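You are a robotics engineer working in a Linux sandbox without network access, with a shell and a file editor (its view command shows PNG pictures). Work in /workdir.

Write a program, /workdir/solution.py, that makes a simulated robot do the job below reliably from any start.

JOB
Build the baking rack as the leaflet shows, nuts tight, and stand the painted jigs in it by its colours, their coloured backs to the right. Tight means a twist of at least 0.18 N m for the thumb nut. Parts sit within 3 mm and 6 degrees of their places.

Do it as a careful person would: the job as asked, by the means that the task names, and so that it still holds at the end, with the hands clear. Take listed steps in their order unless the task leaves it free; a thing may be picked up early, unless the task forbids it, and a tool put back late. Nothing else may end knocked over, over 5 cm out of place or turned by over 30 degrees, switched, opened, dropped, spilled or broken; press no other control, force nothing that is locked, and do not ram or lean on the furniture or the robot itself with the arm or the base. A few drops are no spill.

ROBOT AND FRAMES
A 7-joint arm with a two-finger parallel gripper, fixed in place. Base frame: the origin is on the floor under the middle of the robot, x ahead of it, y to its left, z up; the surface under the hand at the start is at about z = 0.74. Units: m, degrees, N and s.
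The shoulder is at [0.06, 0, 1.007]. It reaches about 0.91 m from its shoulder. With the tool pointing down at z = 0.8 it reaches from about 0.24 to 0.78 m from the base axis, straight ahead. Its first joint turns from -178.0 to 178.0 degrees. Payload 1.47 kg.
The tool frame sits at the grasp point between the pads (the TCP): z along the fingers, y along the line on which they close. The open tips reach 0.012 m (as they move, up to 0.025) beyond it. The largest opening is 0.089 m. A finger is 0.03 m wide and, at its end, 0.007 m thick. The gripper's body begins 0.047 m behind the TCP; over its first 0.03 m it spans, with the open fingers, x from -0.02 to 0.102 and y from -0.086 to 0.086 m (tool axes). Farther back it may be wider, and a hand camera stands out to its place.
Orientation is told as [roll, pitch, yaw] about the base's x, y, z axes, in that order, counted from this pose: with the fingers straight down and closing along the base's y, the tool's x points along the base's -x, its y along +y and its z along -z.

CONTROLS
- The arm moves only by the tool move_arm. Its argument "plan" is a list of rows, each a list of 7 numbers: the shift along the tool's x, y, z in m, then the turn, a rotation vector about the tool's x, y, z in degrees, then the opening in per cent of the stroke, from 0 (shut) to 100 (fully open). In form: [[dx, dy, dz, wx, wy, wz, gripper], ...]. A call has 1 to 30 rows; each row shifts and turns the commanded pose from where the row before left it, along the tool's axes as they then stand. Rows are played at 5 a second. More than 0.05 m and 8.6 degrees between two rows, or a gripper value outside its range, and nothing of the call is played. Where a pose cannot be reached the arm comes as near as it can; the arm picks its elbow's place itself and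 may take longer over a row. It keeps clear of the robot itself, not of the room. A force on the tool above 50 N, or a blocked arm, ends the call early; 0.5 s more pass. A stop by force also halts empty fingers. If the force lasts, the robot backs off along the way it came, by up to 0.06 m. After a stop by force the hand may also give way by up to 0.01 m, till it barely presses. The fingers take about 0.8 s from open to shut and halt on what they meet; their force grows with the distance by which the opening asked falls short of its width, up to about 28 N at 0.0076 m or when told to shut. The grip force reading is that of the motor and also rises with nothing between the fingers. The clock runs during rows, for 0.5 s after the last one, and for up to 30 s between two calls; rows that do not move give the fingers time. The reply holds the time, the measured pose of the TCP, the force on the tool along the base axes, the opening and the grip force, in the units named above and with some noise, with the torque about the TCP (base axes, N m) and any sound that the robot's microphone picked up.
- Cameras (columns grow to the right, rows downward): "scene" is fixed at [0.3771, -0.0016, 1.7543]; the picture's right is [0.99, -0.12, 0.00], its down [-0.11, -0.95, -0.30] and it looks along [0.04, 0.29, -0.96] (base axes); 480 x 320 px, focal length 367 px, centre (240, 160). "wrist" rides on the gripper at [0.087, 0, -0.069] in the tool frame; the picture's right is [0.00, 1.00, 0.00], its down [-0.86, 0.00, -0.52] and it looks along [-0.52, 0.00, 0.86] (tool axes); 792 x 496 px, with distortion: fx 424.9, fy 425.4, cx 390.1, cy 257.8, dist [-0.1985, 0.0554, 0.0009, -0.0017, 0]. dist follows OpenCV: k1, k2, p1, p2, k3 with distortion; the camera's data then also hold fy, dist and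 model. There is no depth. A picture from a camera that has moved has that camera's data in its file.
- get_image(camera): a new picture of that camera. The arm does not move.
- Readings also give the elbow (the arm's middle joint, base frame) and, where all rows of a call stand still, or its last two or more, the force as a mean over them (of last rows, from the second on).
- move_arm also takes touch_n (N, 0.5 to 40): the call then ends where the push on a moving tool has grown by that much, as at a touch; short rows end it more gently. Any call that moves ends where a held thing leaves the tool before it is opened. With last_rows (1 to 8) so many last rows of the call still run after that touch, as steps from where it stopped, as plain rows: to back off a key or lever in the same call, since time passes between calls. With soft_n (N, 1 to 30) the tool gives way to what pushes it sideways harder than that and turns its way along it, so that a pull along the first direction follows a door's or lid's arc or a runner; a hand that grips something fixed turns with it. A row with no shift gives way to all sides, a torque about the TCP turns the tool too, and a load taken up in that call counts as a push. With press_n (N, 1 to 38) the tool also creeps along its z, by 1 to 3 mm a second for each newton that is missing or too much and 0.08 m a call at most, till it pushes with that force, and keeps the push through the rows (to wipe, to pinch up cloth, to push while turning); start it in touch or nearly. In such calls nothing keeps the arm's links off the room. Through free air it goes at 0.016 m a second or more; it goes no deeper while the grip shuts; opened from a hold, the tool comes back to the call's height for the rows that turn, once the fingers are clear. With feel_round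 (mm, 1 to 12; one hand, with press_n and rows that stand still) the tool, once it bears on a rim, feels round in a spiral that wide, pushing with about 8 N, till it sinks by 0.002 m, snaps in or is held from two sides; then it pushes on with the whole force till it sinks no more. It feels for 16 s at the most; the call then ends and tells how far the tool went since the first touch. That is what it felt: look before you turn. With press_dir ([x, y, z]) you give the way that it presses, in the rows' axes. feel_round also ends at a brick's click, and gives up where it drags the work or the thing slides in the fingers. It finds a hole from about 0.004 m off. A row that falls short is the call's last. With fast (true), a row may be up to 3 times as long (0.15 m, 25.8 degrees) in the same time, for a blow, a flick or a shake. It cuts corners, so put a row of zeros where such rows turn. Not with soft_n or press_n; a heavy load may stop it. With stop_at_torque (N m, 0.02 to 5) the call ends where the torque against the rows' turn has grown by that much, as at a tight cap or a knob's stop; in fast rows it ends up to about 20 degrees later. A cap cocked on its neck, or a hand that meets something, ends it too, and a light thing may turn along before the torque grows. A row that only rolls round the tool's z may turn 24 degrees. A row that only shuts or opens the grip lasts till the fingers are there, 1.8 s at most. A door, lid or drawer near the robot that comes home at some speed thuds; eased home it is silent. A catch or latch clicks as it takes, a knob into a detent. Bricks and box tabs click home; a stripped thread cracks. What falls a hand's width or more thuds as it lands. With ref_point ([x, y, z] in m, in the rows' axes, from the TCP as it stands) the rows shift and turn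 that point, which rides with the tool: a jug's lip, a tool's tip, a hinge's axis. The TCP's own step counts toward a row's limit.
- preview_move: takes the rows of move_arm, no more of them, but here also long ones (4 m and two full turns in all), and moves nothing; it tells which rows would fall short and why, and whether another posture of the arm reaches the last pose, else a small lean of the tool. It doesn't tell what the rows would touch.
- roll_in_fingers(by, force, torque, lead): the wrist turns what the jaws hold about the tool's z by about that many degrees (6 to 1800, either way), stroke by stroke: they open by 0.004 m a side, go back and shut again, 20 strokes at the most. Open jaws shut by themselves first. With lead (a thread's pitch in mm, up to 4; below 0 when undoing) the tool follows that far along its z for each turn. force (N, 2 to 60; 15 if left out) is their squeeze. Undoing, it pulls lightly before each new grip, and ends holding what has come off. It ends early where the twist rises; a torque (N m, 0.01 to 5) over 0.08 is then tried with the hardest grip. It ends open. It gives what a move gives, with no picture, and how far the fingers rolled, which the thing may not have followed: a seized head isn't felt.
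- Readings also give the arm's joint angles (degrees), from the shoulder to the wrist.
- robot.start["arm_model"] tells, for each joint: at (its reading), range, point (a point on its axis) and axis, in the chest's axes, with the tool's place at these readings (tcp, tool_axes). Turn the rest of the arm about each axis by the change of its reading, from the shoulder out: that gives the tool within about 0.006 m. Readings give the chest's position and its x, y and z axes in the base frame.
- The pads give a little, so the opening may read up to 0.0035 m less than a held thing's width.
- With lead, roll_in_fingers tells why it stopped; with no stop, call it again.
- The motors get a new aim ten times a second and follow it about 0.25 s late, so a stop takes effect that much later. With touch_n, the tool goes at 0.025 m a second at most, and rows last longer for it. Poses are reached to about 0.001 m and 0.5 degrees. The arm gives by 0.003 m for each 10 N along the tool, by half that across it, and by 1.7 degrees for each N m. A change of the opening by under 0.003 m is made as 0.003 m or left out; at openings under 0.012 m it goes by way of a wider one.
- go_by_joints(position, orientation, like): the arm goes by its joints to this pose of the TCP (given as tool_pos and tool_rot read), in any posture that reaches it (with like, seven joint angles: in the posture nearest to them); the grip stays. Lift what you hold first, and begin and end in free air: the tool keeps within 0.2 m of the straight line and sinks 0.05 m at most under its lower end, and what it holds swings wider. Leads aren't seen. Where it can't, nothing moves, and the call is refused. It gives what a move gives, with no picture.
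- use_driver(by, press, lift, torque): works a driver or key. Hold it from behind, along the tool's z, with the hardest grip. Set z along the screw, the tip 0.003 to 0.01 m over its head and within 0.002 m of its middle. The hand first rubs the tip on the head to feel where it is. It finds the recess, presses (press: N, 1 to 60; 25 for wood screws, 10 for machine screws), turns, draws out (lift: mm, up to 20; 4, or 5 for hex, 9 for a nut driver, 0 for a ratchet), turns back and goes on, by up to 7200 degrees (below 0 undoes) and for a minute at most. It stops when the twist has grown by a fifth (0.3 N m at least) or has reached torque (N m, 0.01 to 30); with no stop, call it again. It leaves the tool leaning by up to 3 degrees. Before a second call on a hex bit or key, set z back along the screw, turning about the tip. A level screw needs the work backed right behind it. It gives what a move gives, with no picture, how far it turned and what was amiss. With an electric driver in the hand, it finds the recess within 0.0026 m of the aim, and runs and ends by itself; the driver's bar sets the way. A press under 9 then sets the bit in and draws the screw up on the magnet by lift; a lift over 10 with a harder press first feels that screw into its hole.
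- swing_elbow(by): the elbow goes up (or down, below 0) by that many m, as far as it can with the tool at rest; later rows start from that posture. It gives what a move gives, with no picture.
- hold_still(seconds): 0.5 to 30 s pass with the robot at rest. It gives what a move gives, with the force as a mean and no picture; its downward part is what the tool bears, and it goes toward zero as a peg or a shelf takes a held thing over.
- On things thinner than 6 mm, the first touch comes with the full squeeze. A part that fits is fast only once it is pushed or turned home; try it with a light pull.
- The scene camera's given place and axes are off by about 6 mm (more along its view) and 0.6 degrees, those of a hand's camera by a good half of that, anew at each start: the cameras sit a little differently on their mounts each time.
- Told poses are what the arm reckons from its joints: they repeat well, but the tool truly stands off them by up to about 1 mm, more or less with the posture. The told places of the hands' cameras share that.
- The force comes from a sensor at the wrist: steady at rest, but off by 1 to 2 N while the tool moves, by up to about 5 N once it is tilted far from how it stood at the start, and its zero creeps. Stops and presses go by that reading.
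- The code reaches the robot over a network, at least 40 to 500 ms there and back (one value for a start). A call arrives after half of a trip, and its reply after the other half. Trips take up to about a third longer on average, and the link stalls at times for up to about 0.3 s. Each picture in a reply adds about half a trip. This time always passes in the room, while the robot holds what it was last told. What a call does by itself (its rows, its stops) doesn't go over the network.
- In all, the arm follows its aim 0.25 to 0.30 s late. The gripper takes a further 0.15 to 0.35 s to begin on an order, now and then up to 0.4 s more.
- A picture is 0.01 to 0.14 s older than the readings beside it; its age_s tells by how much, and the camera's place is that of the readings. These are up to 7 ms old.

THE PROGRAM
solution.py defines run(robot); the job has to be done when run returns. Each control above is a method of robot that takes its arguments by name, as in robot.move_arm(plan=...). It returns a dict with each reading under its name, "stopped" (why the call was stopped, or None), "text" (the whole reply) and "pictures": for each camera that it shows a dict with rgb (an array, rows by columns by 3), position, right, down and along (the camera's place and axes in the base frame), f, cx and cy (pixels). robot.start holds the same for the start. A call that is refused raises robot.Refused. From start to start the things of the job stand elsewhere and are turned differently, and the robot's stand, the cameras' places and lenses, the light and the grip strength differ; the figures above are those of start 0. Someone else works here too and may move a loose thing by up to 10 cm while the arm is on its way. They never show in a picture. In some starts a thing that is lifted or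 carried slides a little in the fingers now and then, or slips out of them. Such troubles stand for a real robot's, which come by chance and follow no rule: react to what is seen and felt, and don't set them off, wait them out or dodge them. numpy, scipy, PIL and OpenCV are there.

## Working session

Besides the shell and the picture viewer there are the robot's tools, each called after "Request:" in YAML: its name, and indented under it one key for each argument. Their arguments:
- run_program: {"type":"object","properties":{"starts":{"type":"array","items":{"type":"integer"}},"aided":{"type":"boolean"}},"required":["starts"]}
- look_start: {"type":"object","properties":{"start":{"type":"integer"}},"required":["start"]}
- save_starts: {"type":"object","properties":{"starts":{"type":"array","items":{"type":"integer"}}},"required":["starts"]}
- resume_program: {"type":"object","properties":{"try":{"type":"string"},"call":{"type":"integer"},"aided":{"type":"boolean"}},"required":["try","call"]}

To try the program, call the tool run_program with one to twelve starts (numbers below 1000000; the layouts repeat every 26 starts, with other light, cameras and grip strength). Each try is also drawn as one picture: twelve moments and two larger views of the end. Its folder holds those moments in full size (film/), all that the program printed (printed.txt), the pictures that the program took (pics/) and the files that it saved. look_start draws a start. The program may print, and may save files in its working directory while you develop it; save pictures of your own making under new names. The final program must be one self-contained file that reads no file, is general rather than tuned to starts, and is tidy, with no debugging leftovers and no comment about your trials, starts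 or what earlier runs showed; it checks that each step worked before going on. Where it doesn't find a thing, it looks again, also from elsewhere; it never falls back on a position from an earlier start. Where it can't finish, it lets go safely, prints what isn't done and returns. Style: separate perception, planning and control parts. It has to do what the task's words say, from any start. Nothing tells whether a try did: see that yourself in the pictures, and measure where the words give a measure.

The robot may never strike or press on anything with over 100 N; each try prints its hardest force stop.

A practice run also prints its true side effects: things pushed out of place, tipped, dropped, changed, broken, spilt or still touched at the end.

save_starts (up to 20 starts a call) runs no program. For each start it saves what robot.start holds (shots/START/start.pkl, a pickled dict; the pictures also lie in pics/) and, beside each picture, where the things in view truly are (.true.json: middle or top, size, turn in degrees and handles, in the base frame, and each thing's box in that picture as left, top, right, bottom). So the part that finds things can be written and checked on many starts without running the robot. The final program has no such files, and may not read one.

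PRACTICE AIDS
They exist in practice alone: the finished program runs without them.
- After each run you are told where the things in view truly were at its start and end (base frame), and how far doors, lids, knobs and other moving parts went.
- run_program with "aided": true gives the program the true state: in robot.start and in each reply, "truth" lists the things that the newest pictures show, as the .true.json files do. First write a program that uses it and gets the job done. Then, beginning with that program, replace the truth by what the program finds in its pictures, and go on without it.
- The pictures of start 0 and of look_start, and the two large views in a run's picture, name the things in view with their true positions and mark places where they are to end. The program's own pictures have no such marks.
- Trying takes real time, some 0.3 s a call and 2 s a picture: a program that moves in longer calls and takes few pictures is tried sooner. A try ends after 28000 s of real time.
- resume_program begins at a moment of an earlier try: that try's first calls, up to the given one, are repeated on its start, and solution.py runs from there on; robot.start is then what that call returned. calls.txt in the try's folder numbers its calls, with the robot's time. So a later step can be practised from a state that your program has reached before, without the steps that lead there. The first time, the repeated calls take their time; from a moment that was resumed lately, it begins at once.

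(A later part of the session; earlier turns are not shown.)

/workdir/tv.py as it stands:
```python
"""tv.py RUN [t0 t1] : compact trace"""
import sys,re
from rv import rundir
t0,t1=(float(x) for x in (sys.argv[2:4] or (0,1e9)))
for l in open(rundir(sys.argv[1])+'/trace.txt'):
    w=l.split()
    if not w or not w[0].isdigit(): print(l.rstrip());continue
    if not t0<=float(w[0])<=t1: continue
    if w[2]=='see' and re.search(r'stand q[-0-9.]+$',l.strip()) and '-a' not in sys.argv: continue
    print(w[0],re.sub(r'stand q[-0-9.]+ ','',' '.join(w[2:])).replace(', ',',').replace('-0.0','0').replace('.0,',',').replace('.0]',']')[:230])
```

```bash
cd /workdir && cat src/57_moves* ; cat tb.sh; cat dev.py watch.py
```

```text
# ======================================================================================
# Planning: the job and its next move
# ======================================================================================

@dataclass(eq=False)
class Place:
    """Where a part belongs, in the frame of the stand."""
    name: str
    shape: Shape
    pose: np.ndarray
    depth: float
    colour: str = ""
    part: Thing = None        # the part that has been built in here

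    def takes(self, thing):
        return thing.shape is self.shape and thing.colour == self.colour and not thing.built_in


ROWS = {"rear": (36, LONG_SPACER, ("blue", "bronze", "pink", "bronze", "blue")),
        "front": (-36, SHORT_SPACER, ("bronze", "green", "pink", "green", "bronze"))}
STUD_STUB = 20                # how far a stud stands out of its spacer, in millimetres
SLOT_DEPTH = 0.0245
THREAD_START = 0.006          # a nut stands this much above its place before it is turned


def leaflet_steps():
    """The places of the parts, step by step as the leaflet shows them."""
    def at(x, y, z):
        return pose(p=np.array([x, y, z]) * MM)

    spacers, bars, nuts, jig_rows = [], [], [], []
    for row, (y, spacer, colours) in ROWS.items():
        seat = PLATE_HEIGHT + spacer.length
        top = seat + EAR_THICKNESS
        for side, x in (("left", -STUD_X), ("right", STUD_X)):
            spacers.append(Place(f"{row} {side} spacer", spacer, at(x, y, seat - spacer.length / 2),
                                 (spacer.length + STUD_STUB) * MM))
            nuts.append(Place(f"{row} {side} nut", NUT, at(x, y, top + NUT_HEIGHT / 2),
                              (STUD_STUB - EAR_THICKNESS) * MM))
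        bars.append(Place(f"{row} bar", BAR, at(0, y, top - BAR_HEIGHT), STUD_STUB * MM))
        jig_rows.append([Place(f"{row} jig {k + 1} ({colour})", JIG, at(x, y, top) @ JIG_IN_SLOT,
                               SLOT_DEPTH, colour) for k, (x, colour) in enumerate(zip(BAR_SLOTS, colours))])
    return [spacers, bars, nuts, *jig_rows]


def turned_about(place, step=15):
    return [place @ pose(rot(Z, angle)) for angle in range(0, 360, step)]


def into_slot(mouth, cost, base, final=False):
    return Goal(mouth @ JIG_ENTERING, cost, base, SLOT_DEPTH, final, inverse(JIG_ENTERING) @ JIG_IN_SLOT)


def final_goals(place, stand):
    """The poses in which a part can be left at its place. A spacer slides the last way by itself."""
    if place.shape is JIG:
        return [into_slot(place.pose @ inverse(JIG_IN_SLOT), 0, stand, final=True)]
    if place.shape in (BAR, NUT):
        return [Goal(offset, 0, stand, place.depth, final=True)
                for offset in turned_about(place.pose, 180 if place.shape is BAR else 15)]
    seats = turned_about(place.pose) + turned_about(place.pose @ pose(rot(X, 180)))
    return [Goal(shifted(seat, fall * Z), 70 * fall, stand, place.depth - fall, True, pose(p=-fall * seat[2, :3]))
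            for fall in (0, 0.01, 0.02) for seat in seats]


def slot_goals(scene, steps, part):
    """The free slots in which a jig can wait to be gripped anew: in the holder or, the wrong way
    round, in the finished rack."""
    mouths = [(mouth, 1.5, base) for base, mouth in scene.slots() if base.shape is HOLDER]
    places = list(itertools.chain(*steps))
    if all(place.part for place in places if place.shape is not JIG):
        mouths += [(place.pose @ inverse(JIG_IN_SLOT) @ pose(rot(Z, 180)), 2.5, scene.stand)
                   for place in places if place.shape is JIG]
    others = np.vstack([thing.skin for thing in scene.others(part) if thing.shape in SMALL_PARTS] + [Z[None]])
    goals = []
    for mouth, cost, base in mouths:
        x, y, z = apply(inverse(base.pose @ mouth), others).T / MM
        if not ((np.abs(x + 5) < 20) & (np.abs(y) < 12) & (z > -20) & (z < 80)).any():
            goals.append(into_slot(mouth, cost, base))
    return goals


def resting_poses(part):
    """How a part can be set down on the table: its turn, and the cost of going on from there."""
    as_it_is = (part.pose[:3, :3], 7.0)
    if part.shape is JIG:
        return [as_it_is] + [(rot(X, side * 93) @ rot(Z, -side * spin), 7.2)
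                             for side in (1, -1) for spin in (0, FACET_ANGLE)]
    if part.shape in BARS:
        return [(np.eye(3), 1.5)]
    if part.shape is NUT:
        return [(np.eye(3), 1.5), (rot(X, 46), 3.5), as_it_is]
    ends = [np.eye(3), rot(X, 180)]
    return [(end, 1.5) for end in ends] + [(end @ rot(X, 90), 4.5) for end in ends] + [as_it_is]


def gap_to_stand(place, points):
    """How far the points lie outside the outline of the stand at this place."""
    return (np.abs(apply(inverse(place), points)[:, :2]) - STAND.boxes[0][1][:2]).max(axis=1)


def table_goals(scene, planner):
    """Free places on the table, within easy reach, where a part can wait to be gripped anew."""
    shape, shoulder = planner.part.shape, planner.reach.kinematics.shoulder
    steps = np.arange(-0.4, 0.4, 0.01)
    spots = np.dstack([*np.meshgrid(steps, steps), np.zeros((len(steps),) * 2)]).reshape(-1, 3)
    spots = spots + (*scene.stand.pose[:2, 3], scene.table)
    taken = ((planner.terrain.coarse[planner.terrain.cells(spots)] > scene.table + MM) | ~scene.on_table(spots)
             | ~scene.in_work_area(spots) | (gap_to_stand(scene.stand.pose, spots) < 0.03)
             | (np.linalg.norm(spots - scene.stand.centre, axis=1) > 0.31))
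    room = cv2.distanceTransform(np.uint8(~taken).reshape(len(steps), -1), cv2.DIST_L2, 5).ravel() * 0.01
    scores = np.minimum(room, 0.09) - 0.2 * np.abs(np.linalg.norm((spots - shoulder)[:, :2], axis=1) - 0.46)
    scores[(room < 0.025) | (np.linalg.norm(spots - planner.part.centre, axis=1) < 0.03)] = -1
    goals = []
    for rank in range(120 if shape in BARS else 3):
        spot = spots[scores.argmax()]
        if scores.max() <= -1:
            break
        scores[np.linalg.norm(spots - spot, axis=1) < (0.018 if shape in BARS else 0.07)] = -1
        for turn, cost in resting_poses(planner.part):
            skin = shape.skin @ turn.T
            middle = turn @ (JIG_HEAD / 2 if shape is JIG else np.zeros(3))
            rest = pose(turn, (*-middle[:2], -skin[:, 2].min()))
            for yaw in range(0, 360, 15 if cost < 2 else 30):
                goal = flat_pose(*spot, yaw) @ rest
                awkward = abs(goal[:3, 2] @ unit((spot - shoulder) * (1, 1, 0)))
                if (planner.terrain.gaps(goal[None], shape.skin[::7], planner.terrain.coarse)[0] > -MM
                        and scene.on_table(apply(goal, 0.7 * shape.skin[::70])).all()):
                    goals.append(Goal(goal, cost + 0.2 * min(rank, 5) + awkward))
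    return goals


def dearer(goals, extra):
    return [replace(goal, cost=goal.cost + extra) for goal in goals]


def misfit(part, place, stand):
    """How far a part is from sitting at a place, as a share of what is allowed."""
    seat = stand.pose @ place.pose
    relative = inverse(seat) @ part.pose
    if part.shape is JIG:
        return max(distance(part.centre, apply(seat, JIG_HEAD)) / (3.5 * MM), angle_between(relative[:3, 2], Z) / 7,
                   angle_between(relative[:3, 0], X) / 30)
    if part.shape is BAR:
        ends = apply(relative, np.outer((-1, 1), STUD_X * MM * X))
        return max(np.linalg.norm(np.abs(ends) - STUD_X * MM * X, axis=1).max() / (2.2 * MM),
                   angle_between(relative[:3, 2], Z) / 8)
    axis = relative[:3, 2] * (1 if part.shape is NUT else np.sign(relative[2, 2]))
    return max(np.linalg.norm(relative[:3, 3]) / (2.6 * MM), angle_between(axis, Z) / 12)


def seated(part, place, stand):
    """The pose of a part that sits exactly at the place, the way round that it now is."""
    turns = [np.eye(3)] if part.shape is JIG else [np.eye(3), rot(Z, 180)]
    return min((stand.pose @ place.pose @ pose(turn) for turn in turns), key=lambda seat: turn_between(seat, part.pose))


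class Strategy:
    """Chooses the next move that brings a part nearer to its place."""

    GOOD_ENOUGH, TOO_DEAR = 2.5, 20
    DRAG_COST = 6.5
    LONGEST_PULL = 0.042      # of the stand, from where it first stood

    def __init__(self, kinematics, scene, steps):
        self.kinematics, self.scene, self.steps = kinematics, scene, steps
        self.stand_at_first = scene.stand.pose

    def planner(self, part):
        return Planner(self.kinematics, part, self.scene.others(part), self.scene.table)

    def loose(self):
        return [thing for thing in self.scene.things if thing.shape in PART_COUNTS and not thing.built_in]

    def next_move(self, places):
        """The next move toward filling the open places of one step; None if there is none."""
        if places[0].shape is BAR:                # the near bar goes first: it is the stand's handle
            places = [min(places, key=lambda place: distance(self.spot(place), self.kinematics.shoulder))]
        return (self.clear_the_stand() or self.pull_the_stand() or self.finish_nut(places) or self.advance(places)
                or self.stand_bar_up() or self.clear_the_way(places))

    def stand_bar_up(self):
        """A roll of a bar that has fallen on its side, or else a move to where there is room for that."""
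        for bar in self.scene.all(FALLEN_BAR):
            planner = self.planner(bar)
            roll = planner.roll(bar.pose)
            if roll and roll.cost < 6:
                return roll
            goals = [replace(goal, cost=other.cost) for goal in table_goals(self.scene, planner)
                     if (other := planner.roll(goal.pose))]
            return planner.transfer(goals, True, roll.cost - 1 if roll else self.TOO_DEAR) or roll
        return None

    def spot(self, place):
        return apply(self.scene.stand.pose, place.pose[:3, 3])

    def parts_for(self, places):
        return [part for part in self.loose() if any(place.takes(part) for place in places)]

    def on_stud(self, nut, place):
        x, y, z = apply(inverse(self.scene.stand.pose @ place.pose), nut.centre)
        return nut.shape is place.shape is NUT and is_upright(nut) and np.hypot(x, y) < 3 * MM and z < THREAD_START + 2 * MM

    def finish_nut(self, places):
        for nut, place in itertools.product(self.loose(), places):
            if self.on_stud(nut, place):
                nut.pose = pose(p=(*self.spot(place)[:2], nut.pose[2, 3]))
                planner = self.planner(nut)
                if pick := planner.square_pick(1.5) or planner.square_pick(6):
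                    return Tightening(nut, *pick, final_goals(place, self.scene.stand)[0])
        return None

    def advance(self, places):
        """The best move of a part for one of the places: into it, or else to where it is easier to take."""
        stand, best = self.scene.stand, None
        parts = [part for part in self.parts_for(places)
                 if not any(self.on_stud(part, place) for place in itertools.chain(*self.steps))]
        parts.sort(key=lambda part: (len(part.failed_picks) + part.doubts // 2, -part.handled * is_upright(part),
                                     not is_upright(part), distance(part.centre, stand.centre)))
        for part in parts:
            planner = self.planner(part)
            goals = [goal for place in places if place.takes(part) for goal in final_goals(place, stand)]
            best = planner.transfer(goals, part.shape in (NUT, BAR), best.cost if best else self.TOO_DEAR) or best
            if (not best or best.cost > self.GOOD_ENOUGH) and not planner.easy_to_take():
                best = self.aside(planner, best.cost if best else self.TOO_DEAR) or best
            if best and best.cost <= self.GOOD_ENOUGH + 3 * (part.shape is JIG):
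                break
        return best

    def aside(self, planner, limit):
        """The best move that leaves the part in a slot or on the table, easier to take than now."""
        part, best = planner.part, None
        again = 2.0 * part.handled                # moves that led nowhere make further ones dearer

        def bound():
            return best.cost if best else limit

        def rising(place):
            return place[2, 2] if part.shape is NUT else abs(place[2, 2])

        if part.shape is JIG:
            goals = slot_goals(self.scene, self.steps, part)
            best = planner.transfer(dearer(goals, again * is_upright(part)), limit=limit)
        if part.shape is not JIG or not is_upright(part):
            goals = [replace(goal, cost=goal.cost + again * (rising(goal.pose) < rising(part.pose) + 0.2))
                     for goal in table_goals(self.scene, planner)]
            best = planner.transfer(goals, limit=bound()) or best
            if part.shape in SMALL_PARTS and bound() > self.DRAG_COST + again + 1:
                drag = planner.drag(self.scene.on_table)
                if drag and drag.cost + self.DRAG_COST + again < bound():
                    best = replace(drag, cost=drag.cost + self.DRAG_COST + again)
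        return best

    def first_aside(self, parts):
        return next(filter(None, (self.aside(self.planner(part), self.TOO_DEAR) for part in parts)), None)

    def clear_the_stand(self):
        """A move of a loose part that lies on the stand, or so near that the rack would shut it in."""
        stand, places = self.scene.stand, list(itertools.chain(*self.steps))
        room = 0.03 if not any(place.part for place in places) else 0
        return self.first_aside(
            part for part in self.loose() if part.shape is not BAR and part.handled < 4
            and part.centre[2] < self.scene.table + 0.03
            and gap_to_stand(stand.pose, part.skin).min() < room * (part.shape is JIG)
            and all(misfit(part, place, stand) > 2 for place in places if place.takes(part)))

    def clear_the_way(self, places):
        """A move of a loose thing that lies next to one of the places, or next to a part for them."""
        parts = self.parts_for(places)
        spots = [part.centre for part in parts] + [self.spot(place) for place in places]
        gaps = {thing: min(distance(thing.centre, spot) for spot in spots) + 0.015 * thing.handled
                for thing in self.loose() if thing not in parts}
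        return self.first_aside(thing for thing in sorted(gaps, key=gaps.get) if gaps[thing] < 0.1)

    def overreach(self, place):
        studs = apply(place, [(x * MM, row[0] * MM, 0) for x in (-STUD_X, STUD_X) for row in ROWS.values()])
        return np.linalg.norm((studs - self.kinematics.shoulder)[:, :2], axis=1).max() - EASY_REACH

    def pull_the_stand(self):
        """If its studs are hard to reach, a slide of the stand toward the robot, held by a bar."""
        stand, scene = self.scene.stand, self.scene
        bars = [bar for bar in scene.all(BAR) if bar.built_in]
        if not bars or stand.handled >= 3 or self.overreach(stand.pose) < 6 * MM:
            return None
        obstacles = [(thing.skin[thing.skin[:, 2] < scene.table + 0.01], 30 if thing.shape in SMALL_PARTS else 300)
                     for thing in scene.others(stand) if not thing.built_in]
        obstacles = [(near, weight) for points, weight in obstacles
                     if len(near := thinned(points[gap_to_stand(stand.pose, points) < 0.08], 3 * MM))]

        def cost(end):
            pushed = sum(weight * max(0, 3 * MM - gap_to_stand(end, points).min()) for points, weight in obstacles)
            return (pushed + 300 * max(0, self.overreach(end)) + 10 * distance(end[:3, 3], stand.centre)
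                    + 0.04 * turn_between(end, stand.pose))

        steps = np.arange(-0.042, 0.043, 0.006)
        ends = [self.stand_at_first @ flat_pose(x, y, 0, turn) for x in steps for y in steps
                for turn in range(-15, 16, 3) if np.hypot(x, y) <= self.LONGEST_PULL]
        end = min((end for end in ends if self.overreach(end) < self.overreach(stand.pose) - 4 * MM),
                  key=cost, default=None)
        planner = self.planner(min(bars, key=lambda bar: distance(bar.centre, self.kinematics.shoulder)))
        pick = end is not None and (planner.square_pick(1.5) or planner.square_pick(6))
        return Slide(planner.part, *pick, end @ inverse(stand.pose) @ pick[1].tool, 0) if pick else None
# tb.sh RUN t0 t1 : brief trace
python tv.py $1 ${2:-0} ${3:-99999} | grep -E "PLAN|!!|result|PRINT|seat False|feel|SEARCH|stop|LAYOUT|END|roll" | grep -v "PRINT.*stopped on" | sed -E 's/ pad\[.*//; s/; the commanded pose is now the measured one//; s/stopped in row [0-9]+: //' | cut -c1-${W:-140}
import os,pickle,time,traceback,sys,json
cv2.setNumThreads(1)
_C=open('moves.txt','w',buffering=1);_J=open('joints.txt','w',buffering=1);_T=open('trace.txt','w',buffering=1);_LOG=[];_W=[None];_c0=time.process_time()
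def tr(*a):
    w=_W[0];print('%4.0f %3.0f'%(w.arm.reading['t'] if w else 0,time.process_time()-_c0),*a,file=_T)
def mmv(v): return (np.asarray(v)*1e3).round(1).tolist()
def tilt(T): return round(np.degrees(np.arccos(-T[2,2]*.9999)))
def desc(p):
    if p is None: return 'None'
    n=f'{p.part.name}@{mmv(apply(inverse(_W[0].scene.stand.pose),p.part.centre))} up{p.part.pose[2,2]:.2f} q{p.part.quality:.2f} '
    if isinstance(p,Slide): return n+f"{'pull' if p.grasp else 'drag'}{distance(p.end[:3,3],p.pick.tool[:3,3])*1e3:.0f}/{p.cost:.1f}"
    if isinstance(p,Tightening): return n+'tighten'
    if isinstance(p,Roll): return n+'roll/%.1f'%p.cost
    return n+f"{'F' if p.goal.final else p.goal.base.shape.name[0].upper() if p.goal.base else 'T'}{tilt(p.pick.tool)}>{tilt(p.place.tool)}/{p.cost:.1f} {p.grasp.family[:2]} pad{PAD_POINTS[p.grasp.family[2]].tolist()} open{(p.pick.opening-p.grasp.width)*1e3:.0f}"
def wrap(cls,name,after):
    f=getattr(cls,name)
    def g(self,*a,**k):
        try: r=f(self,*a,**k)
        except (Trouble,Stale) as e:
            if not getattr(e,'seen',0): e.seen=1;tr('  !!',name,type(e).__name__,e)
            raise
        after(self,r,*a,**k);return r
    setattr(cls,name,g)
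def snap(w): return [(t.name,t.pose.copy(),t.built_in,t is w.held,t.quality,id(t)) for t in w.scene.things]
def _pic(w,v):
    v.n=len(_LOG);_LOG.append(dict(t=w.arm.reading['t'],told=v.told,tool=v.tool,width=w.arm.width,corr=w.camera.correction,before=snap(w),hold=w.hold if w.held else None,truth=_TR[0],caller=sys._getframe(2).f_code.co_name,table=w.scene.table,posture=w.arm.posture))
wrap(Scout,'picture',_pic)
_up=Scene.update
def _update(sc,views,held=None):
    old={t:t.centre.copy() for t in sc.things};r=_up(sc,views,held);w=_W[0]
    msg=[f'-{t.name}' for t in old if t not in sc.things]+[f'+{t.name}{mmv(apply(inverse(sc.stand.pose),t.centre))}q{t.quality:.2f}' for t in sc.things if t not in old]+[f'~{t.name}{mmv(t.centre-old[t])}q{t.quality:.2f}' for t in sc.things if t in old and distance(t.centre,old[t])>1.2e-3]
    tr('    see',[v.n for v in views][::max(1,len(views)-1)],'stand q%.2f'%sc.stand.quality,*msg)
    for v in views: _LOG[v.n]['after']=snap(w)
    if len(views)>1: pickle.dump(_LOG,open('log.pkl','wb'))
    return r
Scene.update=_update
_fh=find_hold
def find_hold(view,shape,hold):
    h,q=_fh(view,shape,hold);A,B=inverse(hold),inverse(h);c=JIG_HEAD if shape is JIG else np.zeros(3)
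    tr('    hold',view.n,mmv(apply(B,c)-apply(A,c)),np.degrees(rotvec(B[:3,:3]@A[:3,:3].T)).round(1).tolist(),'q%.2f'%q)
    return (hold,q) if os.path.exists('/workdir/NOHOLD') else (h,q)
wrap(Strategy,'next_move',lambda s,r,pl:tr('PLAN',len(pl),pl[0].name.split(' (')[0],'::',desc(r)))
wrap(Worker,'lower',lambda s,r,*a,**k:r and tr('    lower short',round(r*1e3,1),s.arm.force.round(1).tolist(),sys._getframe(2).f_code.co_name))
wrap(Worker,'grip',lambda s,r,m:tr('  grip w%.1f f%.0f'%(s.arm.width*1e3,s.arm.reading['grasp_force'])))
wrap(Worker,'seat',lambda s,r,g,t,wd:tr('  seat',r,mmv(s.arm.tool[:3,3]-t[:3,3]),s.arm.force.round(1).tolist()))
wrap(Worker,'transfer',lambda s,r,m:m.goal.final and tr('  result',mmv(apply(inverse(s.scene.stand.pose),m.part.centre)),'q%.2f'%m.part.quality,'misfit %.2f'%min(misfit(m.part,p,s.scene.stand) for st in leaflet_steps() for p in st if p.shape is m.part.shape)))
for n in('approach','travel','recover','drag','pull','deliver'): wrap(Worker,n,lambda *a,**k:0)
_call=Arm.call
def _c(a,control,**k):
    z=a.tool[2,3];q0=a.posture
    if a.reading['t']>_CAP[0]: raise TimeoutError
    try: _call(a,control,**k)
    except Trouble as e:
        if control=='go_by_joints': print('NO',q0.round().tolist(),np.round(k['like']).tolist(),str(e)[25:60],file=_J)
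        raise
    print('%.1f'%a.reading['t'],control,len(k.get('plan',())),{x:y for x,y in k.items() if x in('touch_n','press_n','feel_round','soft_n')},mmv(np.sum(k['plan'],0)[:3]) if 'plan' in k else '',mmv(a.tool[:3,3]),a.force.round(1).tolist(),'w%.1f'%(a.width*1e3),(a.stopped or '')[:60],'|',a.reading['text'].split('t:')[0][:150].replace('\n',' ') if not a.stopped else '',file=_C)
    if control=='go_by_joints': print('OK',q0.round().tolist(),np.round(k['like']).tolist(),a.posture.round().tolist(),file=_J)
    if control=='roll_in_fingers': tr('    roll',a.reading.get('fingers rolled'),'dz%.1f'%((a.tool[2,3]-z)*1e3),a.stopped)
    elif 'feel_round' in k: tr('    feel dz%.1f'%((a.tool[2,3]-z)*1e3),a.stopped)
    elif a.stopped and 'touch_n' not in k: tr('    stop',control,a.stopped)
Arm.call=_c
wrap(Job,'search',lambda s,r:tr('SEARCH lost',s.scene.lost))
wrap(Scout,'first_survey',lambda s,r:tr('SURVEY',mmv(s.camera.correction[:3,3]),np.degrees(rotvec(s.camera.correction[:3,:3])).round(2),'table %.1f'%(s.scene.table*1e3),'missing',s.scene.missing(),[(t.name,round(float(t.quality),2)) for t in s.scene.things if t.shape not in SMALL_PARTS]))
_TR=[None];_CAP=[3500];_print=print
def print(*a,**k):
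    if 'file' in k: return _print(*a,**k)
    tr('PRINT',*a)
def run(robot):
    _gi=robot.get_image
    def gi(**k):
        r=_gi(**k);_TR[0]=r.get('truth');return r
    robot.get_image=gi
    job=Job(robot);_W[0]=job.worker
    try:
        try: job.do()
        except Trouble as e: print('Giving up',e)
        job.leave()
    except TimeoutError: _print('TIME')
    except Exception: tr(traceback.format_exc());_print(traceback.format_exc()[-300:])
    pickle.dump(_LOG,open('log.pkl','wb'));tr('END');_print('cpu %.0f pics %d undone %d'%(time.process_time()-_c0,len(_LOG),sum(not p.part for st in job.steps for p in st)))

_USE[0]=0
def errors(w,views):
    "how far the beliefs are from the truth, for things in view"
    sc=w.scene;out=[];T=[u for u in _TR[0] or [] if any(k in u['name'] for k in('jig','spacer','thumb','slotted','baking stand')) and max(u['size'])<.3]
    for u in T:
        c=[t for t in sc.things if tname(t)==u['name']];t=min(c,key=lambda t:distance(mid(t),u['centre']),default=None)
        if t is w.held and t: continue
        e=None if t is None else mid(t)-u['centre'];key=(u['name'],tuple(np.round(np.array(u['centre'])*200)))
        if e is None or np.linalg.norm(e)>.015: m='LOST'
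        else:
            a=angle_between(t.pose[:3,2],Z);da=abs(a-u['tilt']) if t.shape in(JIG,NUT) else 0 if t.shape is FALLEN_BAR else abs(min(a,180-a)-min(u['tilt'],180-u['tilt']))
            m=f"{mmv(e)}/{da:.0f}" if np.linalg.norm(e)>(.003 if t.shape is JIG else .0022) or da>8 else ''
        if m!=_SEEN.get(key,'') and not(m and m!='LOST' and _SEEN.get(key,'') not in('','LOST')): out.append(f"{u['name'].replace('bait fish ','').replace('thumb ','')}@{np.round(apply(inverse(sc.stand.pose),u['centre'])*1e3).astype(int).tolist()}t{u['tilt']:.0f}:{m or 'ok'}")
        _SEEN[key]=m
    if out: tr('      ERR',*out)
_SEEN={};_up2=Scene.update
def _update2(sc,views,held=None):
    r=_up2(sc,views,held);errors(_W[0],views);return r
Scene.update=_update2
_ap=Worker.approach
def _ap2(w,move):
    r=_ap(w,move);u=truth_of(move.part)
    if u: tr('    aim err',mmv(mid(move.part)-u['centre']),'tilt %.0f/%.0f'%(angle_between(move.part.pose[:3,2],Z),u['tilt']),'yaw %.0f'%((heading(move.part.pose[:3,0])-u['yaw']+90)%180-90) if move.part.shape in(JIG,*BARS) else '','q%.2f'%move.part.quality)
    return r
Worker.approach=_ap2
```

```bash
cd /workdir && cat src/55_grasps*; tail -2 train4.log
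```

```text
# ======================================================================================
# Planning: grasps, transfers and drags
# ======================================================================================

# Where the part's point may lie on the pads: across them and back from their tips, in millimetres.
PAD_POINTS = np.array([(0, 12), (0, 8), (0, 6.2), (0, 5), (0, 4)] + [
    (side * across, back) for across, back in ((6, 8), (9, 5.5), (10.5, 4.3), (11.6, 3.3), (8, 3.5))
    for side in (1, -1)])

# How much more than a part's width the fingers open, the room around them in millimetres, the cost.
FINGER_ROOM = ((4.5 * MM, 0, 2.2), (9 * MM, 0, 0.7), (9 * MM, 3, 0.0))


@dataclass
class Grasp:
    hold: np.ndarray          # the tool's pose in the frame of the part
    width: float              # of the part between the pads
    cost: float = 0.0
    square: bool = False      # along the part's axis, which passes through the TCP
    family: tuple = ()        # grasps of one family differ only by a symmetry of the part
    carried: np.ndarray = None    # the hold once the part has settled between the shut fingers

    def __post_init__(self):
        if self.carried is None:
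            self.carried = self.hold


def is_upright(thing):
    return thing.pose[2, 2] > 0.9


def settled(thing, hold):
    """The hold after the fingers have shut. A lying jig spins so that its back goes down."""
    if thing.shape is JIG and by_the_edges(hold):
        return on_facet(hold, 1 if thing.pose[2, 1] > 0 else -1)
    return hold


def pinches(thing):
    """The ways to pinch a part: its point between the pads, the line on which they close, the
    direction of the fingers at no lean, its width there, and a name."""
    shape, up = thing.shape, thing.pose[2, :3]
    if shape in BARS:
        height, width = (19, BAR_WIDTH) if shape is BAR else (12, BAR_HEIGHT)
        return [(np.array([x, 0, height]) * MM, side * Y, -Z, width * MM, (x, side))
                for x in (0, 15, -15, 30, -30, 45, -45) for side in (1, -1)]
    if shape is JIG:
        ways = []
        for name, point, across, ahead, width in (
                ("flanks", JIG_HEAD, Y, -JIG_IN_SLOT[2, :3], JIG_THICKNESS * MM),
                ("edges", JIG_EDGES[:3, 3], JIG_EDGES[:3, 0], -JIG_EDGES[:3, 2], 21.5 * MM)):
            if abs(across @ up) < 0.6 and not is_upright(thing):
                across = unit(across - (across @ up) * up)
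            along = axes_from(across, ahead)[:, 0]
            ways += [(point, side * across, along, width, (name, side)) for side in (1, -1)]
        return ways
    first = heading(up) + 90 if abs(up[2]) < 0.9999 else 0
    if shape is NUT:
        points, width = [(2.7, -1)], NUT_WIDTH
    else:
        heights = (8.5, 6, 0) if shape is SHORT_SPACER else (17, 8, 0)
        points, width = [(end * height, -end) for height in heights for end in (1, -1)], SPACER_WIDTH
    return [(height * MM * Z, direction(first + turn), way * Z, width * MM, (height, way))
            for height, way in points for turn in range(0, 360, 15)]


def tilt_cost(drop):
    """The cost of a hand whose fingers point down by this share of their length."""
    tilt = np.degrees(np.arccos(np.clip(drop, -1, 1)))
    return np.where(tilt < 93, 0.6 * (tilt / 45) ** 2, np.inf)


def all_grasps(thing, terrain):
    """The grasps of a part at which the fingertips have room."""
    grasps = []
    across, back = PAD_POINTS.T
    pad_costs = 0.25 * np.maximum(0, 8 - np.minimum(back, 15 - abs(across))) + 0.03 * abs(across) - 0.02 * back
    leans = (0,) if thing.shape in BARS else range(-165, 181, 15) if thing.shape is NUT else range(-105, 106, 15)
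    for point, closing, ahead, width, name in pinches(thing):
        slope = np.degrees(abs(np.arcsin(np.clip(thing.pose[2, :3] @ closing, -1, 1))))
        if slope > 40:
            continue
        spots = np.column_stack([across * MM, 0 * across, fingertip(width) - back * MM])
        cost = slope / 15 + (abs(point[0]) / 0.02 if thing.shape in BARS else 0)
        for lean in leans:
            along = rot(closing, lean) @ ahead
            drop = -thing.pose[2, :3] @ along
            if drop < 0.1:
                continue
            holds = np.tile(pose(np.column_stack([np.cross(closing, along), closing, along])), (len(spots), 1, 1))
            holds[:, :3, 3] = point - spots @ holds[0, :3, :3].T
            gaps = terrain.gaps(thing.pose @ holds, hand_between(width, width).corners, terrain.fine)
            costs = pad_costs + cost + tilt_cost(drop)
            spin = settled(thing, holds[0]) @ inverse(holds[0])
            grasps += [Grasp(holds[k], width, costs[k], lean == 0 and across[k] == 0, (name, lean, k),
                             spin @ holds[k]) for k in np.flatnonzero(gaps > 0)]
    return grasps


def way_out(tool):
    """The direction nearest to straight up in which the open fingers slide off a part."""
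    return unit(Z - tool[:3, 1] * tool[2, 1])


@dataclass
class Goal:
    """A pose for a part. It begins to go onto its studs or into its slot `depth` above that pose."""
    offset: np.ndarray        # the pose, in the frame of the base if there is one
    cost: float = 0.0
    base: Thing = None        # what it goes onto or into, other than the table
    depth: float = 0.0
    final: bool = False
    settling: np.ndarray = field(default_factory=pose)    # how the part moves on once it is let go

    @property
    def pose(self):
        return self.base.pose @ self.offset if self.base else self.offset


@dataclass
class Transfer:
    part: Thing
    grasp: Grasp
    pick: Station
    goal: Goal
    place: Station
    cost: float
    choices: list             # the goals from which the goal was chosen


@dataclass
class Slide:
    """The hand slides a thing over the table: in a grasp, or else under the shut fingers."""
    part: Thing
    grasp: Grasp
    pick: Station
    end: np.ndarray           # the tool's pose at the end
    cost: float


@dataclass
class Roll:
    """The hand takes a fallen bar by an ear and rolls it over its lower edge until it tips upright."""
    part: Thing
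    grasp: Grasp
    pick: Station
    way: list                 # the tool's poses
    cost: float

    ANGLE, LIFT = 70, 0.014


@dataclass
class Tightening:
    """The hand grips a nut that is already on its stud, and runs it down."""
    part: Thing
    grasp: Grasp
    pick: Station
    goal: Goal
    cost: float = 0.0


class SlideMap:
    """The ways along which a part can be dragged. It turns only where something swings its tail round."""

    CELL, HALF, TURNS = 0.005, 38, np.arange(-105, 106, 15)

    def __init__(self, part, terrain, on_table, workable):
        self.centre, ground = part.centre, terrain.height_at(part.centre)
        steps = np.arange(-self.HALF, self.HALF + 1) * self.CELL
        self.shifts = np.dstack([*np.meshgrid(steps, steps), np.zeros((len(steps),) * 2)])
        skin = part.skin[np.argsort(part.skin[:, 2])]
        skin = skin[np.unique(np.round(skin[:, :2] / (3 * MM)), axis=0, return_index=True)[1]]
        spots = self.centre + self.shifts
        self.hits = hits = np.array([
            (terrain.height_at(spots[:, :, None] + (skin - self.centre) @ rot(Z, turn).T)
             > np.maximum(skin[:, 2], ground) + MM).sum(axis=2) for turn in self.TURNS])
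        nodes = np.arange(hits.size).reshape(hits.shape)
        self.start = nodes[len(self.TURNS) // 2, self.HALF, self.HALF]
        step_up = terrain.height_at(spots) - ground
        passable = ((hits <= hits.flat[self.start] + 1) & (step_up < 3 * MM) & (step_up > -0.015)
                    & (on_table(spots) | (np.linalg.norm(self.shifts, axis=2) < 0.02) & ~on_table(self.centre)))
        free = passable.any(axis=0)
        free[free] = workable(self.shifts[free])
        free[self.HALF, self.HALF] = True
        passable &= free
        froms, links = nodes[1:-1, 1:-1, 1:-1].ravel(), []
        for down, right, swing in itertools.product((-1, 0, 1), repeat=3):
            ahead = froms + down * len(steps) + right
            tos = ahead + swing * len(steps) ** 2
            usable = passable.flat[tos] & ((swing == 0) | (hits.flat[ahead] > hits.flat[tos] + 1)
                                           & (hits.flat[ahead] > hits.flat[froms]) & (part.shape is JIG))
            efforts = np.hypot(down, right) * self.CELL * (15 + 3 * hits.flat[tos]) + 0.4 * abs(swing) + 1e-6
            links.append((efforts[usable], froms[usable], tos[usable]))
        efforts, froms, tos = map(np.concatenate, zip(*links))
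        self.efforts, self.before = dijkstra(csr_matrix((efforts, (froms, tos)), (hits.size,) * 2),
                                             indices=self.start, return_predecessors=True)

    def ends(self, count):
        """Some of the nodes at which the part lies free, the nearest first."""
        _, rows, columns = np.indices(self.hits.shape)
        efforts = np.where((self.hits == 0) & (rows % 2 == 0) & (columns % 2 == 0),
                           self.efforts.reshape(self.hits.shape), np.inf).ravel()
        nodes = np.argsort(efforts)[:count]
        return nodes[np.isfinite(efforts[nodes])]

    def shift(self, node):
        return self.shifts[np.unravel_index(node, self.hits.shape)[1:]]

    def motion(self, node):
        turn = self.TURNS[node // self.hits[0].size]
        return pose(rot(Z, turn), self.centre + self.shift(node)) @ pose(p=-self.centre)

    def first_leg(self, node):
        """The longest straight shift that keeps close to the way to this node."""
        way = [node]
        while way[-1] != self.start:
            way.append(self.before[way[-1]])
        way = self.shift(np.array(way))
        return next(end for k, end in enumerate(way)
                    if np.linalg.norm(np.cross(way[k:], unit(end)), axis=1).max() < 6 * MM)


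class Planner:
    """Plans how to move one part among the other things."""

    def __init__(self, kinematics, part, others, table):
        self.part = part
        self.reach = Reach(kinematics, others, table)
        self.terrain = self.reach.terrain

    def grasps(self):
        grasps = all_grasps(self.part, self.terrain)
        for grasp in grasps:
            grasp.cost += self.tried(self.part.pose @ grasp.hold)
        return grasps

    def tried(self, tool):
        """The cost of coming at the part once more in a way that has failed."""
        return sum(1.5 * (np.abs(tool - failed)[:3, :3].max() < 0.2) for failed in self.part.failed_picks)

    def room(self, tools, width):
        """For each pose of the tool: the cost of its want of room, and how far the fingers open."""
        costs, openings = np.full(len(tools), np.inf), np.zeros(len(tools))
        left = np.arange(len(tools))
        for play, margin, cost in FINGER_ROOM:
            left = left[self.terrain.clears(tools[left], hand_between(width, width + play, margin))]
            costs[left], openings[left] = cost, width + play
        return costs, openings

    def loaded_hand(self, grasp):
        return hand_between(grasp.width, grasp.width).holding(apply(inverse(grasp.carried), self.part.shape.skin))

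    def station(self, tool, grasp, limit=np.inf):
        """The station at which the fingers take or leave the part, if it costs less than `limit`."""
        (cost,), (opening,) = self.room(tool[None], grasp.width)
        if cost >= limit or not self.reach.kinematics.postures_near(tool):
            return None
        station = self.reach.station(tool, self.loaded_hand(grasp))
        if station:
            station.cost, station.opening = station.cost + cost, opening
        return station if station and station.cost < limit else None

    def square_pick(self, limit):
        """A grasp along the part's axis that costs less than `limit`, and its station; else None."""
        for grasp in sorted(self.grasps, key=lambda grasp: grasp.cost):
            if grasp.square and (station := self.station(self.part.pose @ grasp.hold, grasp, limit - grasp.cost)):
                return grasp, station
        return None

    def easy_to_take(self):
        """Whether the part stands upright with room for a plain grasp from above."""
        rising = self.part.pose[2, 2]
        return (rising if self.part.shape in (NUT, JIG) else abs(rising)) > 0.98 and self.square_pick(1.5)

    def placing(self, grasp, goals, limit=np.inf):
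        """The best of the goals for the part in this grasp, and its station; None if none will do."""
        tools = np.array([goal.pose for goal in goals]).reshape(-1, 4, 4) @ grasp.carried
        costs = [goal.cost for goal in goals] + tilt_cost(-tools[:, 2, 2]) + 3 * np.abs(tools[:, 2, 1])
        usable = np.flatnonzero(costs < limit)
        usable = usable[self.terrain.gaps(tools[usable], hand_between(grasp.width, grasp.width).corners,
                                          self.terrain.fine) > 0]
        best, count = None, 0
        for k in usable[np.argsort(costs[usable], kind="stable")]:
            if costs[k] >= limit - 0.1 or count >= 12:
                break
            station = self.station(tools[k], grasp, limit - costs[k])
            if station:
                station.cost += costs[k]
                best, limit = (goals[k], station), station.cost
            count += best is not None
        return best

    def transfer(self, goals, square=False, limit=12.0):
        """The cheapest transfer to one of the goals; None if none costs less than `limit`."""
        grasps = [grasp for grasp in self.grasps if grasp.square or not square]
        if not grasps or not goals:
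            return None
        kinds = np.unique(np.round([[*goal.pose[2, :3], goal.cost] for goal in goals], 2), axis=0)
        drops = -np.array([grasp.carried[:3, 2] for grasp in grasps]) @ kinds[:, :3].T
        rest = (tilt_cost(drops) + kinds[:, 3]).min(axis=1)
        best, placings, count = None, {}, 0
        for k in np.argsort(rest + [grasp.cost for grasp in grasps], kind="stable"):
            grasp = grasps[k]
            if grasp.cost + rest[k] >= limit - 0.15 or count >= 40:
                break
            if grasp.family in placings:
                rest[k] = placings[grasp.family][1].cost if placings[grasp.family] else np.inf
            if grasp.cost + rest[k] >= limit:
                continue
            pick = self.station(self.part.pose @ grasp.hold, grasp, limit - grasp.cost - rest[k])
            if not pick:
                continue
            if grasp.family not in placings:
                placings[grasp.family] = self.placing(grasp, goals, limit - grasp.cost)
            count += best is not None
            if placings[grasp.family]:
                goal, place = placings[grasp.family]
                if grasp.cost + pick.cost + place.cost < limit:
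                    limit = grasp.cost + pick.cost + place.cost
                    spin = inverse(goal.pose) @ place.tool @ inverse(grasp.carried)
                    goal = replace(goal, offset=goal.offset @ spin)
                    best = Transfer(self.part, grasp, pick, goal, place, limit, goals)
        return best

    def roll(self, place):
        """The best roll of a fallen bar that lies at this place; None if there is no room for one."""
        edge, width = place @ pose(p=-BAR_HEIGHT / 2 * MM * Y), EAR_THICKNESS * MM
        landing = edge @ pose(p=-BAR_WIDTH / 2 * MM * Y)
        if place[2, 2] < 0.98 or self.terrain.gaps(landing[None], BAR.skin[::7], self.terrain.coarse)[0] < -2 * MM:
            return None
        hand, rolls = hand_between(width, width + 9 * MM), []
        for end, side in itertools.product((1, -1), repeat=2):
            hold = pose(axes_from(-Z, side * X), np.array([end * 111, 9, 30]) * MM)
            way = [shifted(edge @ pose(rot(X, share * Roll.ANGLE)) @ inverse(edge) @ place @ hold,
                           share ** 2 * Roll.LIFT * Z) for share in np.linspace(0, 1, 8)]
            way_back = way[-1] @ pose(p=-0.03 * Z)
            if self.terrain.clears(np.array([*way, way_back]), hand).all():
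                pick = self.reach.station(way[0], hand)
                if pick and self.reach.follows(pick, way_back, hand):
                    pick.opening = width + 9 * MM
                    cost = pick.cost + self.tried(way[0]) + min(self.reach.kinematics.postures_near(way_back),
                                                                default=(9,), key=lambda option: option[0])[0]
                    rolls.append(Roll(self.part, Grasp(hold, width), pick, way, cost))
        return min(rolls, key=lambda roll: roll.cost, default=None)

    def presses(self):
        """The poses in which the shut fingers bear on the top of the part, their costs and, where
        they bear with an edge, its direction."""
        skin = self.part.skin
        near = skin[np.linalg.norm((skin - self.part.centre)[:, :2], axis=1) < 8 * MM]
        top = near[near[:, 2] > near[:, 2].max() - 0.4 * MM].mean(axis=0)
        bearings = [(np.eye(3), (x, y), 0.08 * abs(x) + 0.15 * abs(y), 0 * X)
                    for x in (0, 6, -6, 10, -10) for y in (0, 3, -3)]
        for lean in (15, -15, 30, -30, 45, -45):
            side = np.sign(lean)
            bearings += [(rot(Y, lean), (-15 * side, 0), 0.5 + abs(lean) / 60, Y),
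                         (rot(X, lean), (0, 7.6 * side), 0.7 + abs(lean) / 60, X)]
        tools, costs, edges = [], [], []
        for (lean, spot, cost, edge), yaw in itertools.product(bearings, range(0, 360, 15)):
            axes = rot(Z, yaw) @ TOOL_DOWN @ lean
            tools.append(pose(axes, top - axes @ (spot[0] * MM, spot[1] * MM, fingertip(0))))
            costs.append(cost + self.tried(tools[-1]))
            edges.append(axes @ edge)
        return np.array(tools), np.array(costs), np.array(edges)

    def backed(self, tools, direction):
        """The presses, set back so that the part, which lags in a drag, stays under the fingers."""
        back = 5 + 3.5 * direction @ self.part.pose[:3, 2] if self.part.shape is JIG else 3
        return pose(p=-back * MM * direction) @ tools

    def can_press(self, tools):
        usable = self.reach.overstretch(tools) < 0.02
        usable[usable] = self.terrain.clears(tools[usable], hand_between(0, 0))
        return usable

    def workable(self, tools, shifts):
        """For each shift of the part, whether one of the presses has room there."""
        left = np.arange(len(shifts))
        for tool in tools:
            moved = np.tile(tool, (len(left), 1, 1))
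            moved[:, :3, 3] += shifts[left]
            left = left[~self.can_press(moved)]
        return ~np.isin(np.arange(len(shifts)), left)

    def awkwardness(self, motions):
        """How hard the part is to pinch after each of the motions."""
        bare = all_grasps(self.part, Terrain([], self.terrain.height_at(self.part.centre), np.zeros(3)))
        if not bare:
            bare = [Grasp(inverse(self.part.pose) @ pose(TOOL_DOWN, self.part.centre + 0.03 * Z), 0.03)]
        samples = {grasp.family[:2]: grasp for grasp in sorted(bare, key=lambda grasp: -grasp.cost)}
        costs = []
        for grasp in sorted(samples.values(), key=lambda grasp: grasp.cost)[:14]:
            tools = motions @ self.part.pose @ grasp.hold
            costs.append(np.minimum(self.room(tools, grasp.width)[0], 6) + 100 * self.reach.overstretch(tools))
        return np.min(costs, axis=0) + 2 * np.minimum(costs, 2).mean(axis=0)

    def drag(self, on_table):
        """The next straight drag on the best way to where the part is easier to pinch, or None."""
        presses, press_costs, edges = self.presses()
        usable = self.can_press(presses)
        if not usable.any():
            return None
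        samples = np.vstack([presses[usable][::usable.sum() // 12 + 1], presses[::7]])
        slides = SlideMap(self.part, self.terrain, on_table, functools.partial(self.workable, samples))
        ends = slides.ends(1500)
        here, *there = self.awkwardness(np.array([np.eye(4), *map(slides.motion, ends)]))
        costs = np.where(np.array(there) < here - 0.5, there + slides.efforts[ends], np.inf)
        best, legs = None, []
        for k in np.argsort(costs)[:400]:
            limit = best.cost if best else np.inf
            leg = slides.first_leg(ends[k]) if costs[k] < limit else 0 * Z
            if leg.any() and all(distance(leg, other) > 0.012 for other in legs):
                legs.append(leg)
                totals = costs[k] + press_costs + 1.2 * np.abs(edges @ unit(leg))
                best = self.drag_along(leg, np.vstack([self.backed(presses, unit(leg)), presses]),
                                       np.concatenate([totals, totals + 2]), limit) or best
        return best

    def drag_along(self, leg, tools, costs, limit):
        """The best drag along the leg, or part of it, with one of the presses."""
        hand, best = hand_between(0, 0), None
        usable = costs < limit
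        usable[usable] = self.can_press(tools[usable])
        if not usable.any():
            return None
        tools, costs = tools[usable], costs[usable]
        left, shares = np.arange(len(tools)), np.zeros(len(tools))
        for share in np.linspace(0, 1, int(np.linalg.norm(leg) / 0.006) + 2)[1:]:
            left = left[self.terrain.clears(pose(p=share * leg) @ tools[left], hand)]
            shares[left] = share
        costs += 4 * (1 - shares) + ~self.terrain.clears(tools, hand_between(0, 0, 3))
        costs[(shares < 1) & (shares * np.linalg.norm(leg) < 0.02)] = np.inf
        for press in np.argsort(costs)[:40]:
            if costs[press] >= limit:
                break
            station, end = self.reach.station(tools[press], hand), shifted(tools[press], shares[press] * leg)
            if station and costs[press] + station.cost < limit and self.reach.follows(station, end, hand):
                limit = costs[press] + station.cost
                best = Slide(self.part, None, station, end, limit)
        return best
230639 0.7 0.5988 3.91
241238 0.73 0.5858 2.09
```

```bash
cd /workdir && bash tb.sh 22_104 | awk '$1>1200' | head -90
```

```text
1232 roll 1080.0 dz-3.5 None
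1294 roll 950.0 dz-2.4 None
1320 roll 147.0 dz-0.6 the twist at the wrist rose to the torque asked for
1330 result [105.8,-35.9,49.4] q0.37 misfit 0.10
1330 PLAN 5 rear jig 1 :: blue jig@[-217,-1.4,66.6] up0.99 q0.54 F1>3/0.1 (('flanks',-1),0)
1375 result [56,35.6,105.4] q0.35 misfit 0.35
1375 PLAN 4 rear jig 1 :: bronze jig@[-215.1,-92.5,69.9] up0.99 q0.47 F2>3/0.2 (('flanks',-1),0)
1421 result [19.9,36.1,104.2] q0.32 misfit 0.11
1421 PLAN 3 rear jig 1 :: bronze jig@[-260.7,-47.5,67.4] up0.99 q0.49 F1>3/0.2 (('flanks',1),0)
1464 result [-51.9,36.2,104.2] q0.22 misfit 0.05
1464 PLAN 2 rear jig 1 :: pink jig@[179.3,-203.4,6.5] up02 q0.67 H62>29/5.8 (('edges',1),-30)
1510 seat False [-0.9,-1.2,25.4] [1.4,-0.3,0.4]
1544 seat False [-2.6,-2.7,25.3] [1.6,0.1,0.8]
1571 PLAN 2 rear jig 1 :: pink jig@[-217.3,-2.8,67.7] up0.99 q0.42 F1>3/0.2 (('flanks',-1),0)
1622 result [-15.8,35.6,104.2] q0.30 misfit 0.11
1622 PLAN 1 rear jig 1 :: blue jig@[-128.2,-223.6,6.8] up0.00 q0.51 H62>29/6.4 (('edges',1),-30)
1672 seat False [-1.8,-1.7,25.5] [1.3,0.2,0.8]
1707 seat False [-3.6,-2.9,25.6] [1.1,0.1,1]
1718 !! transfer Trouble the blue jig would not go into its place
1718 PRINT the blue jig would not go into its place
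1781 SEARCH lost 1
1781 PLAN 1 rear jig 1 :: None
1781 PRINT no move was found for: rear jig 1 (blue)
1816 SEARCH lost 1
1816 PLAN 1 rear jig 1 :: None
1816 PRINT no move was found for: rear jig 1 (blue)
1854 SEARCH lost 1
1854 PLAN 1 rear jig 1 :: None
1854 PRINT no move was found for: rear jig 1 (blue)
1888 SEARCH lost 1
1888 PLAN 1 rear jig 1 :: None
1888 PRINT no move was found for: rear jig 1 (blue)
1920 SEARCH lost 1
1920 PLAN 1 rear jig 1 :: None
1920 PRINT no move was found for: rear jig 1 (blue)
1959 SEARCH lost 1
1959 PLAN 1 rear jig 1 :: None
1959 PRINT no move was found for: rear jig 1 (blue)
1991 SEARCH lost 1
1991 PLAN 1 rear jig 1 :: None
1991 PRINT no move was found for: rear jig 1 (blue)
2024 SEARCH lost 1
2024 PLAN 1 rear jig 1 :: None
2024 PRINT no move was found for: rear jig 1 (blue)
2024 PLAN 5 front jig 1 :: green jig@[-216.6,-47.8,67.4] up0.99 q0.46 F1>3/0.1 (('flanks',-1),0)
2071 result [20.1,-36.1,78.3] q0.34 misfit 0.05
2071 PLAN 4 front jig 1 :: green jig@[-261.3,-1.3,66.2] up0.99 q0.68 F1>3/0.2 (('flanks',-1),0)
2118 result [-52.3,-36,78.3] q0.33 misfit 0.17
2118 PLAN 3 front jig 1 :: pink jig@[-301.9,-255.3,5.8] up00 q0.54 H45>44/7.4 (('edges',1),-45)
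2135 !! travel NoWay there is no clear way for the arm
2135 PRINT there is no clear way for the arm
2146 PLAN 3 front jig 1 :: pink jig@[-302.4,-256.5,5.8] up01 q0.66 H45>44/7.5 (('edges',1),-45)
2162 !! travel NoWay there is no clear way for the arm
2162 PRINT there is no clear way for the arm
2174 PLAN 3 front jig 1 :: pink jig@[-302.3,-256.5,5.9] up01 q0.58 H31>59/7.5 (('edges',-1),60)
2245 PLAN 3 front jig 1 :: pink jig@[-187.1,44.7,66.3] up0.99 q0.30 F1>3/0.1 (('flanks',-1),0)
2295 result [-15.8,-36,78.3] q0.27 misfit 0.00
2295 PLAN 2 front jig 1 :: bronze jig@[-216.7,-188.6,6.7] up0.00 q0.47 H31>59/6.3 (('edges',-1),60)
2353 PLAN 2 front jig 1 :: bronze jig@[-187.2,44.3,66.2] up0.99 q0.32 F1>3/0.0 (('flanks',-1),0)
2411 result [56.2,-36,78.3] q0.21 misfit 0.00
2411 PLAN 1 front jig 1 :: bronze jig@[-188.1,108.4,5.9] up0.03 q0.77 drag85/10.8
2450 PLAN 1 front jig 1 :: bronze jig@[-267.6,111.5,6.3] up0.04 q0.73 H28>59/4.8 (('edges',1),60)
2505 PLAN 1 front jig 1 :: bronze jig@[-217.5,44.9,66.3] up0.99 q0.27 F1>3/0.2 (('flanks',-1),0)
2549 result [-87.8,-36,78.3] q0.23 misfit 0.00
2608 SEARCH lost 1
2608 PLAN 1 rear jig 1 :: None
2608 PRINT no move was found for: rear jig 1 (blue)
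2648 SEARCH lost 1
2648 PLAN 1 rear jig 1 :: None
2648 PRINT no move was found for: rear jig 1 (blue)
2688 SEARCH lost 1
2688 PLAN 1 rear jig 1 :: None
2688 PRINT no move was found for: rear jig 1 (blue)
2751 SEARCH lost 1
2751 PLAN 1 rear jig 1 :: None
2751 PRINT no move was found for: rear jig 1 (blue)
2790 SEARCH lost 1
2790 PLAN 1 rear jig 1 :: None
2790 PRINT no move was found for: rear jig 1 (blue)
2829 SEARCH lost 1
2829 PLAN 1 rear jig 1 :: None
2829 PRINT no move was found for: rear jig 1 (blue)
2850 PRINT Not done: rear jig 1 (blue)
2850 END
```

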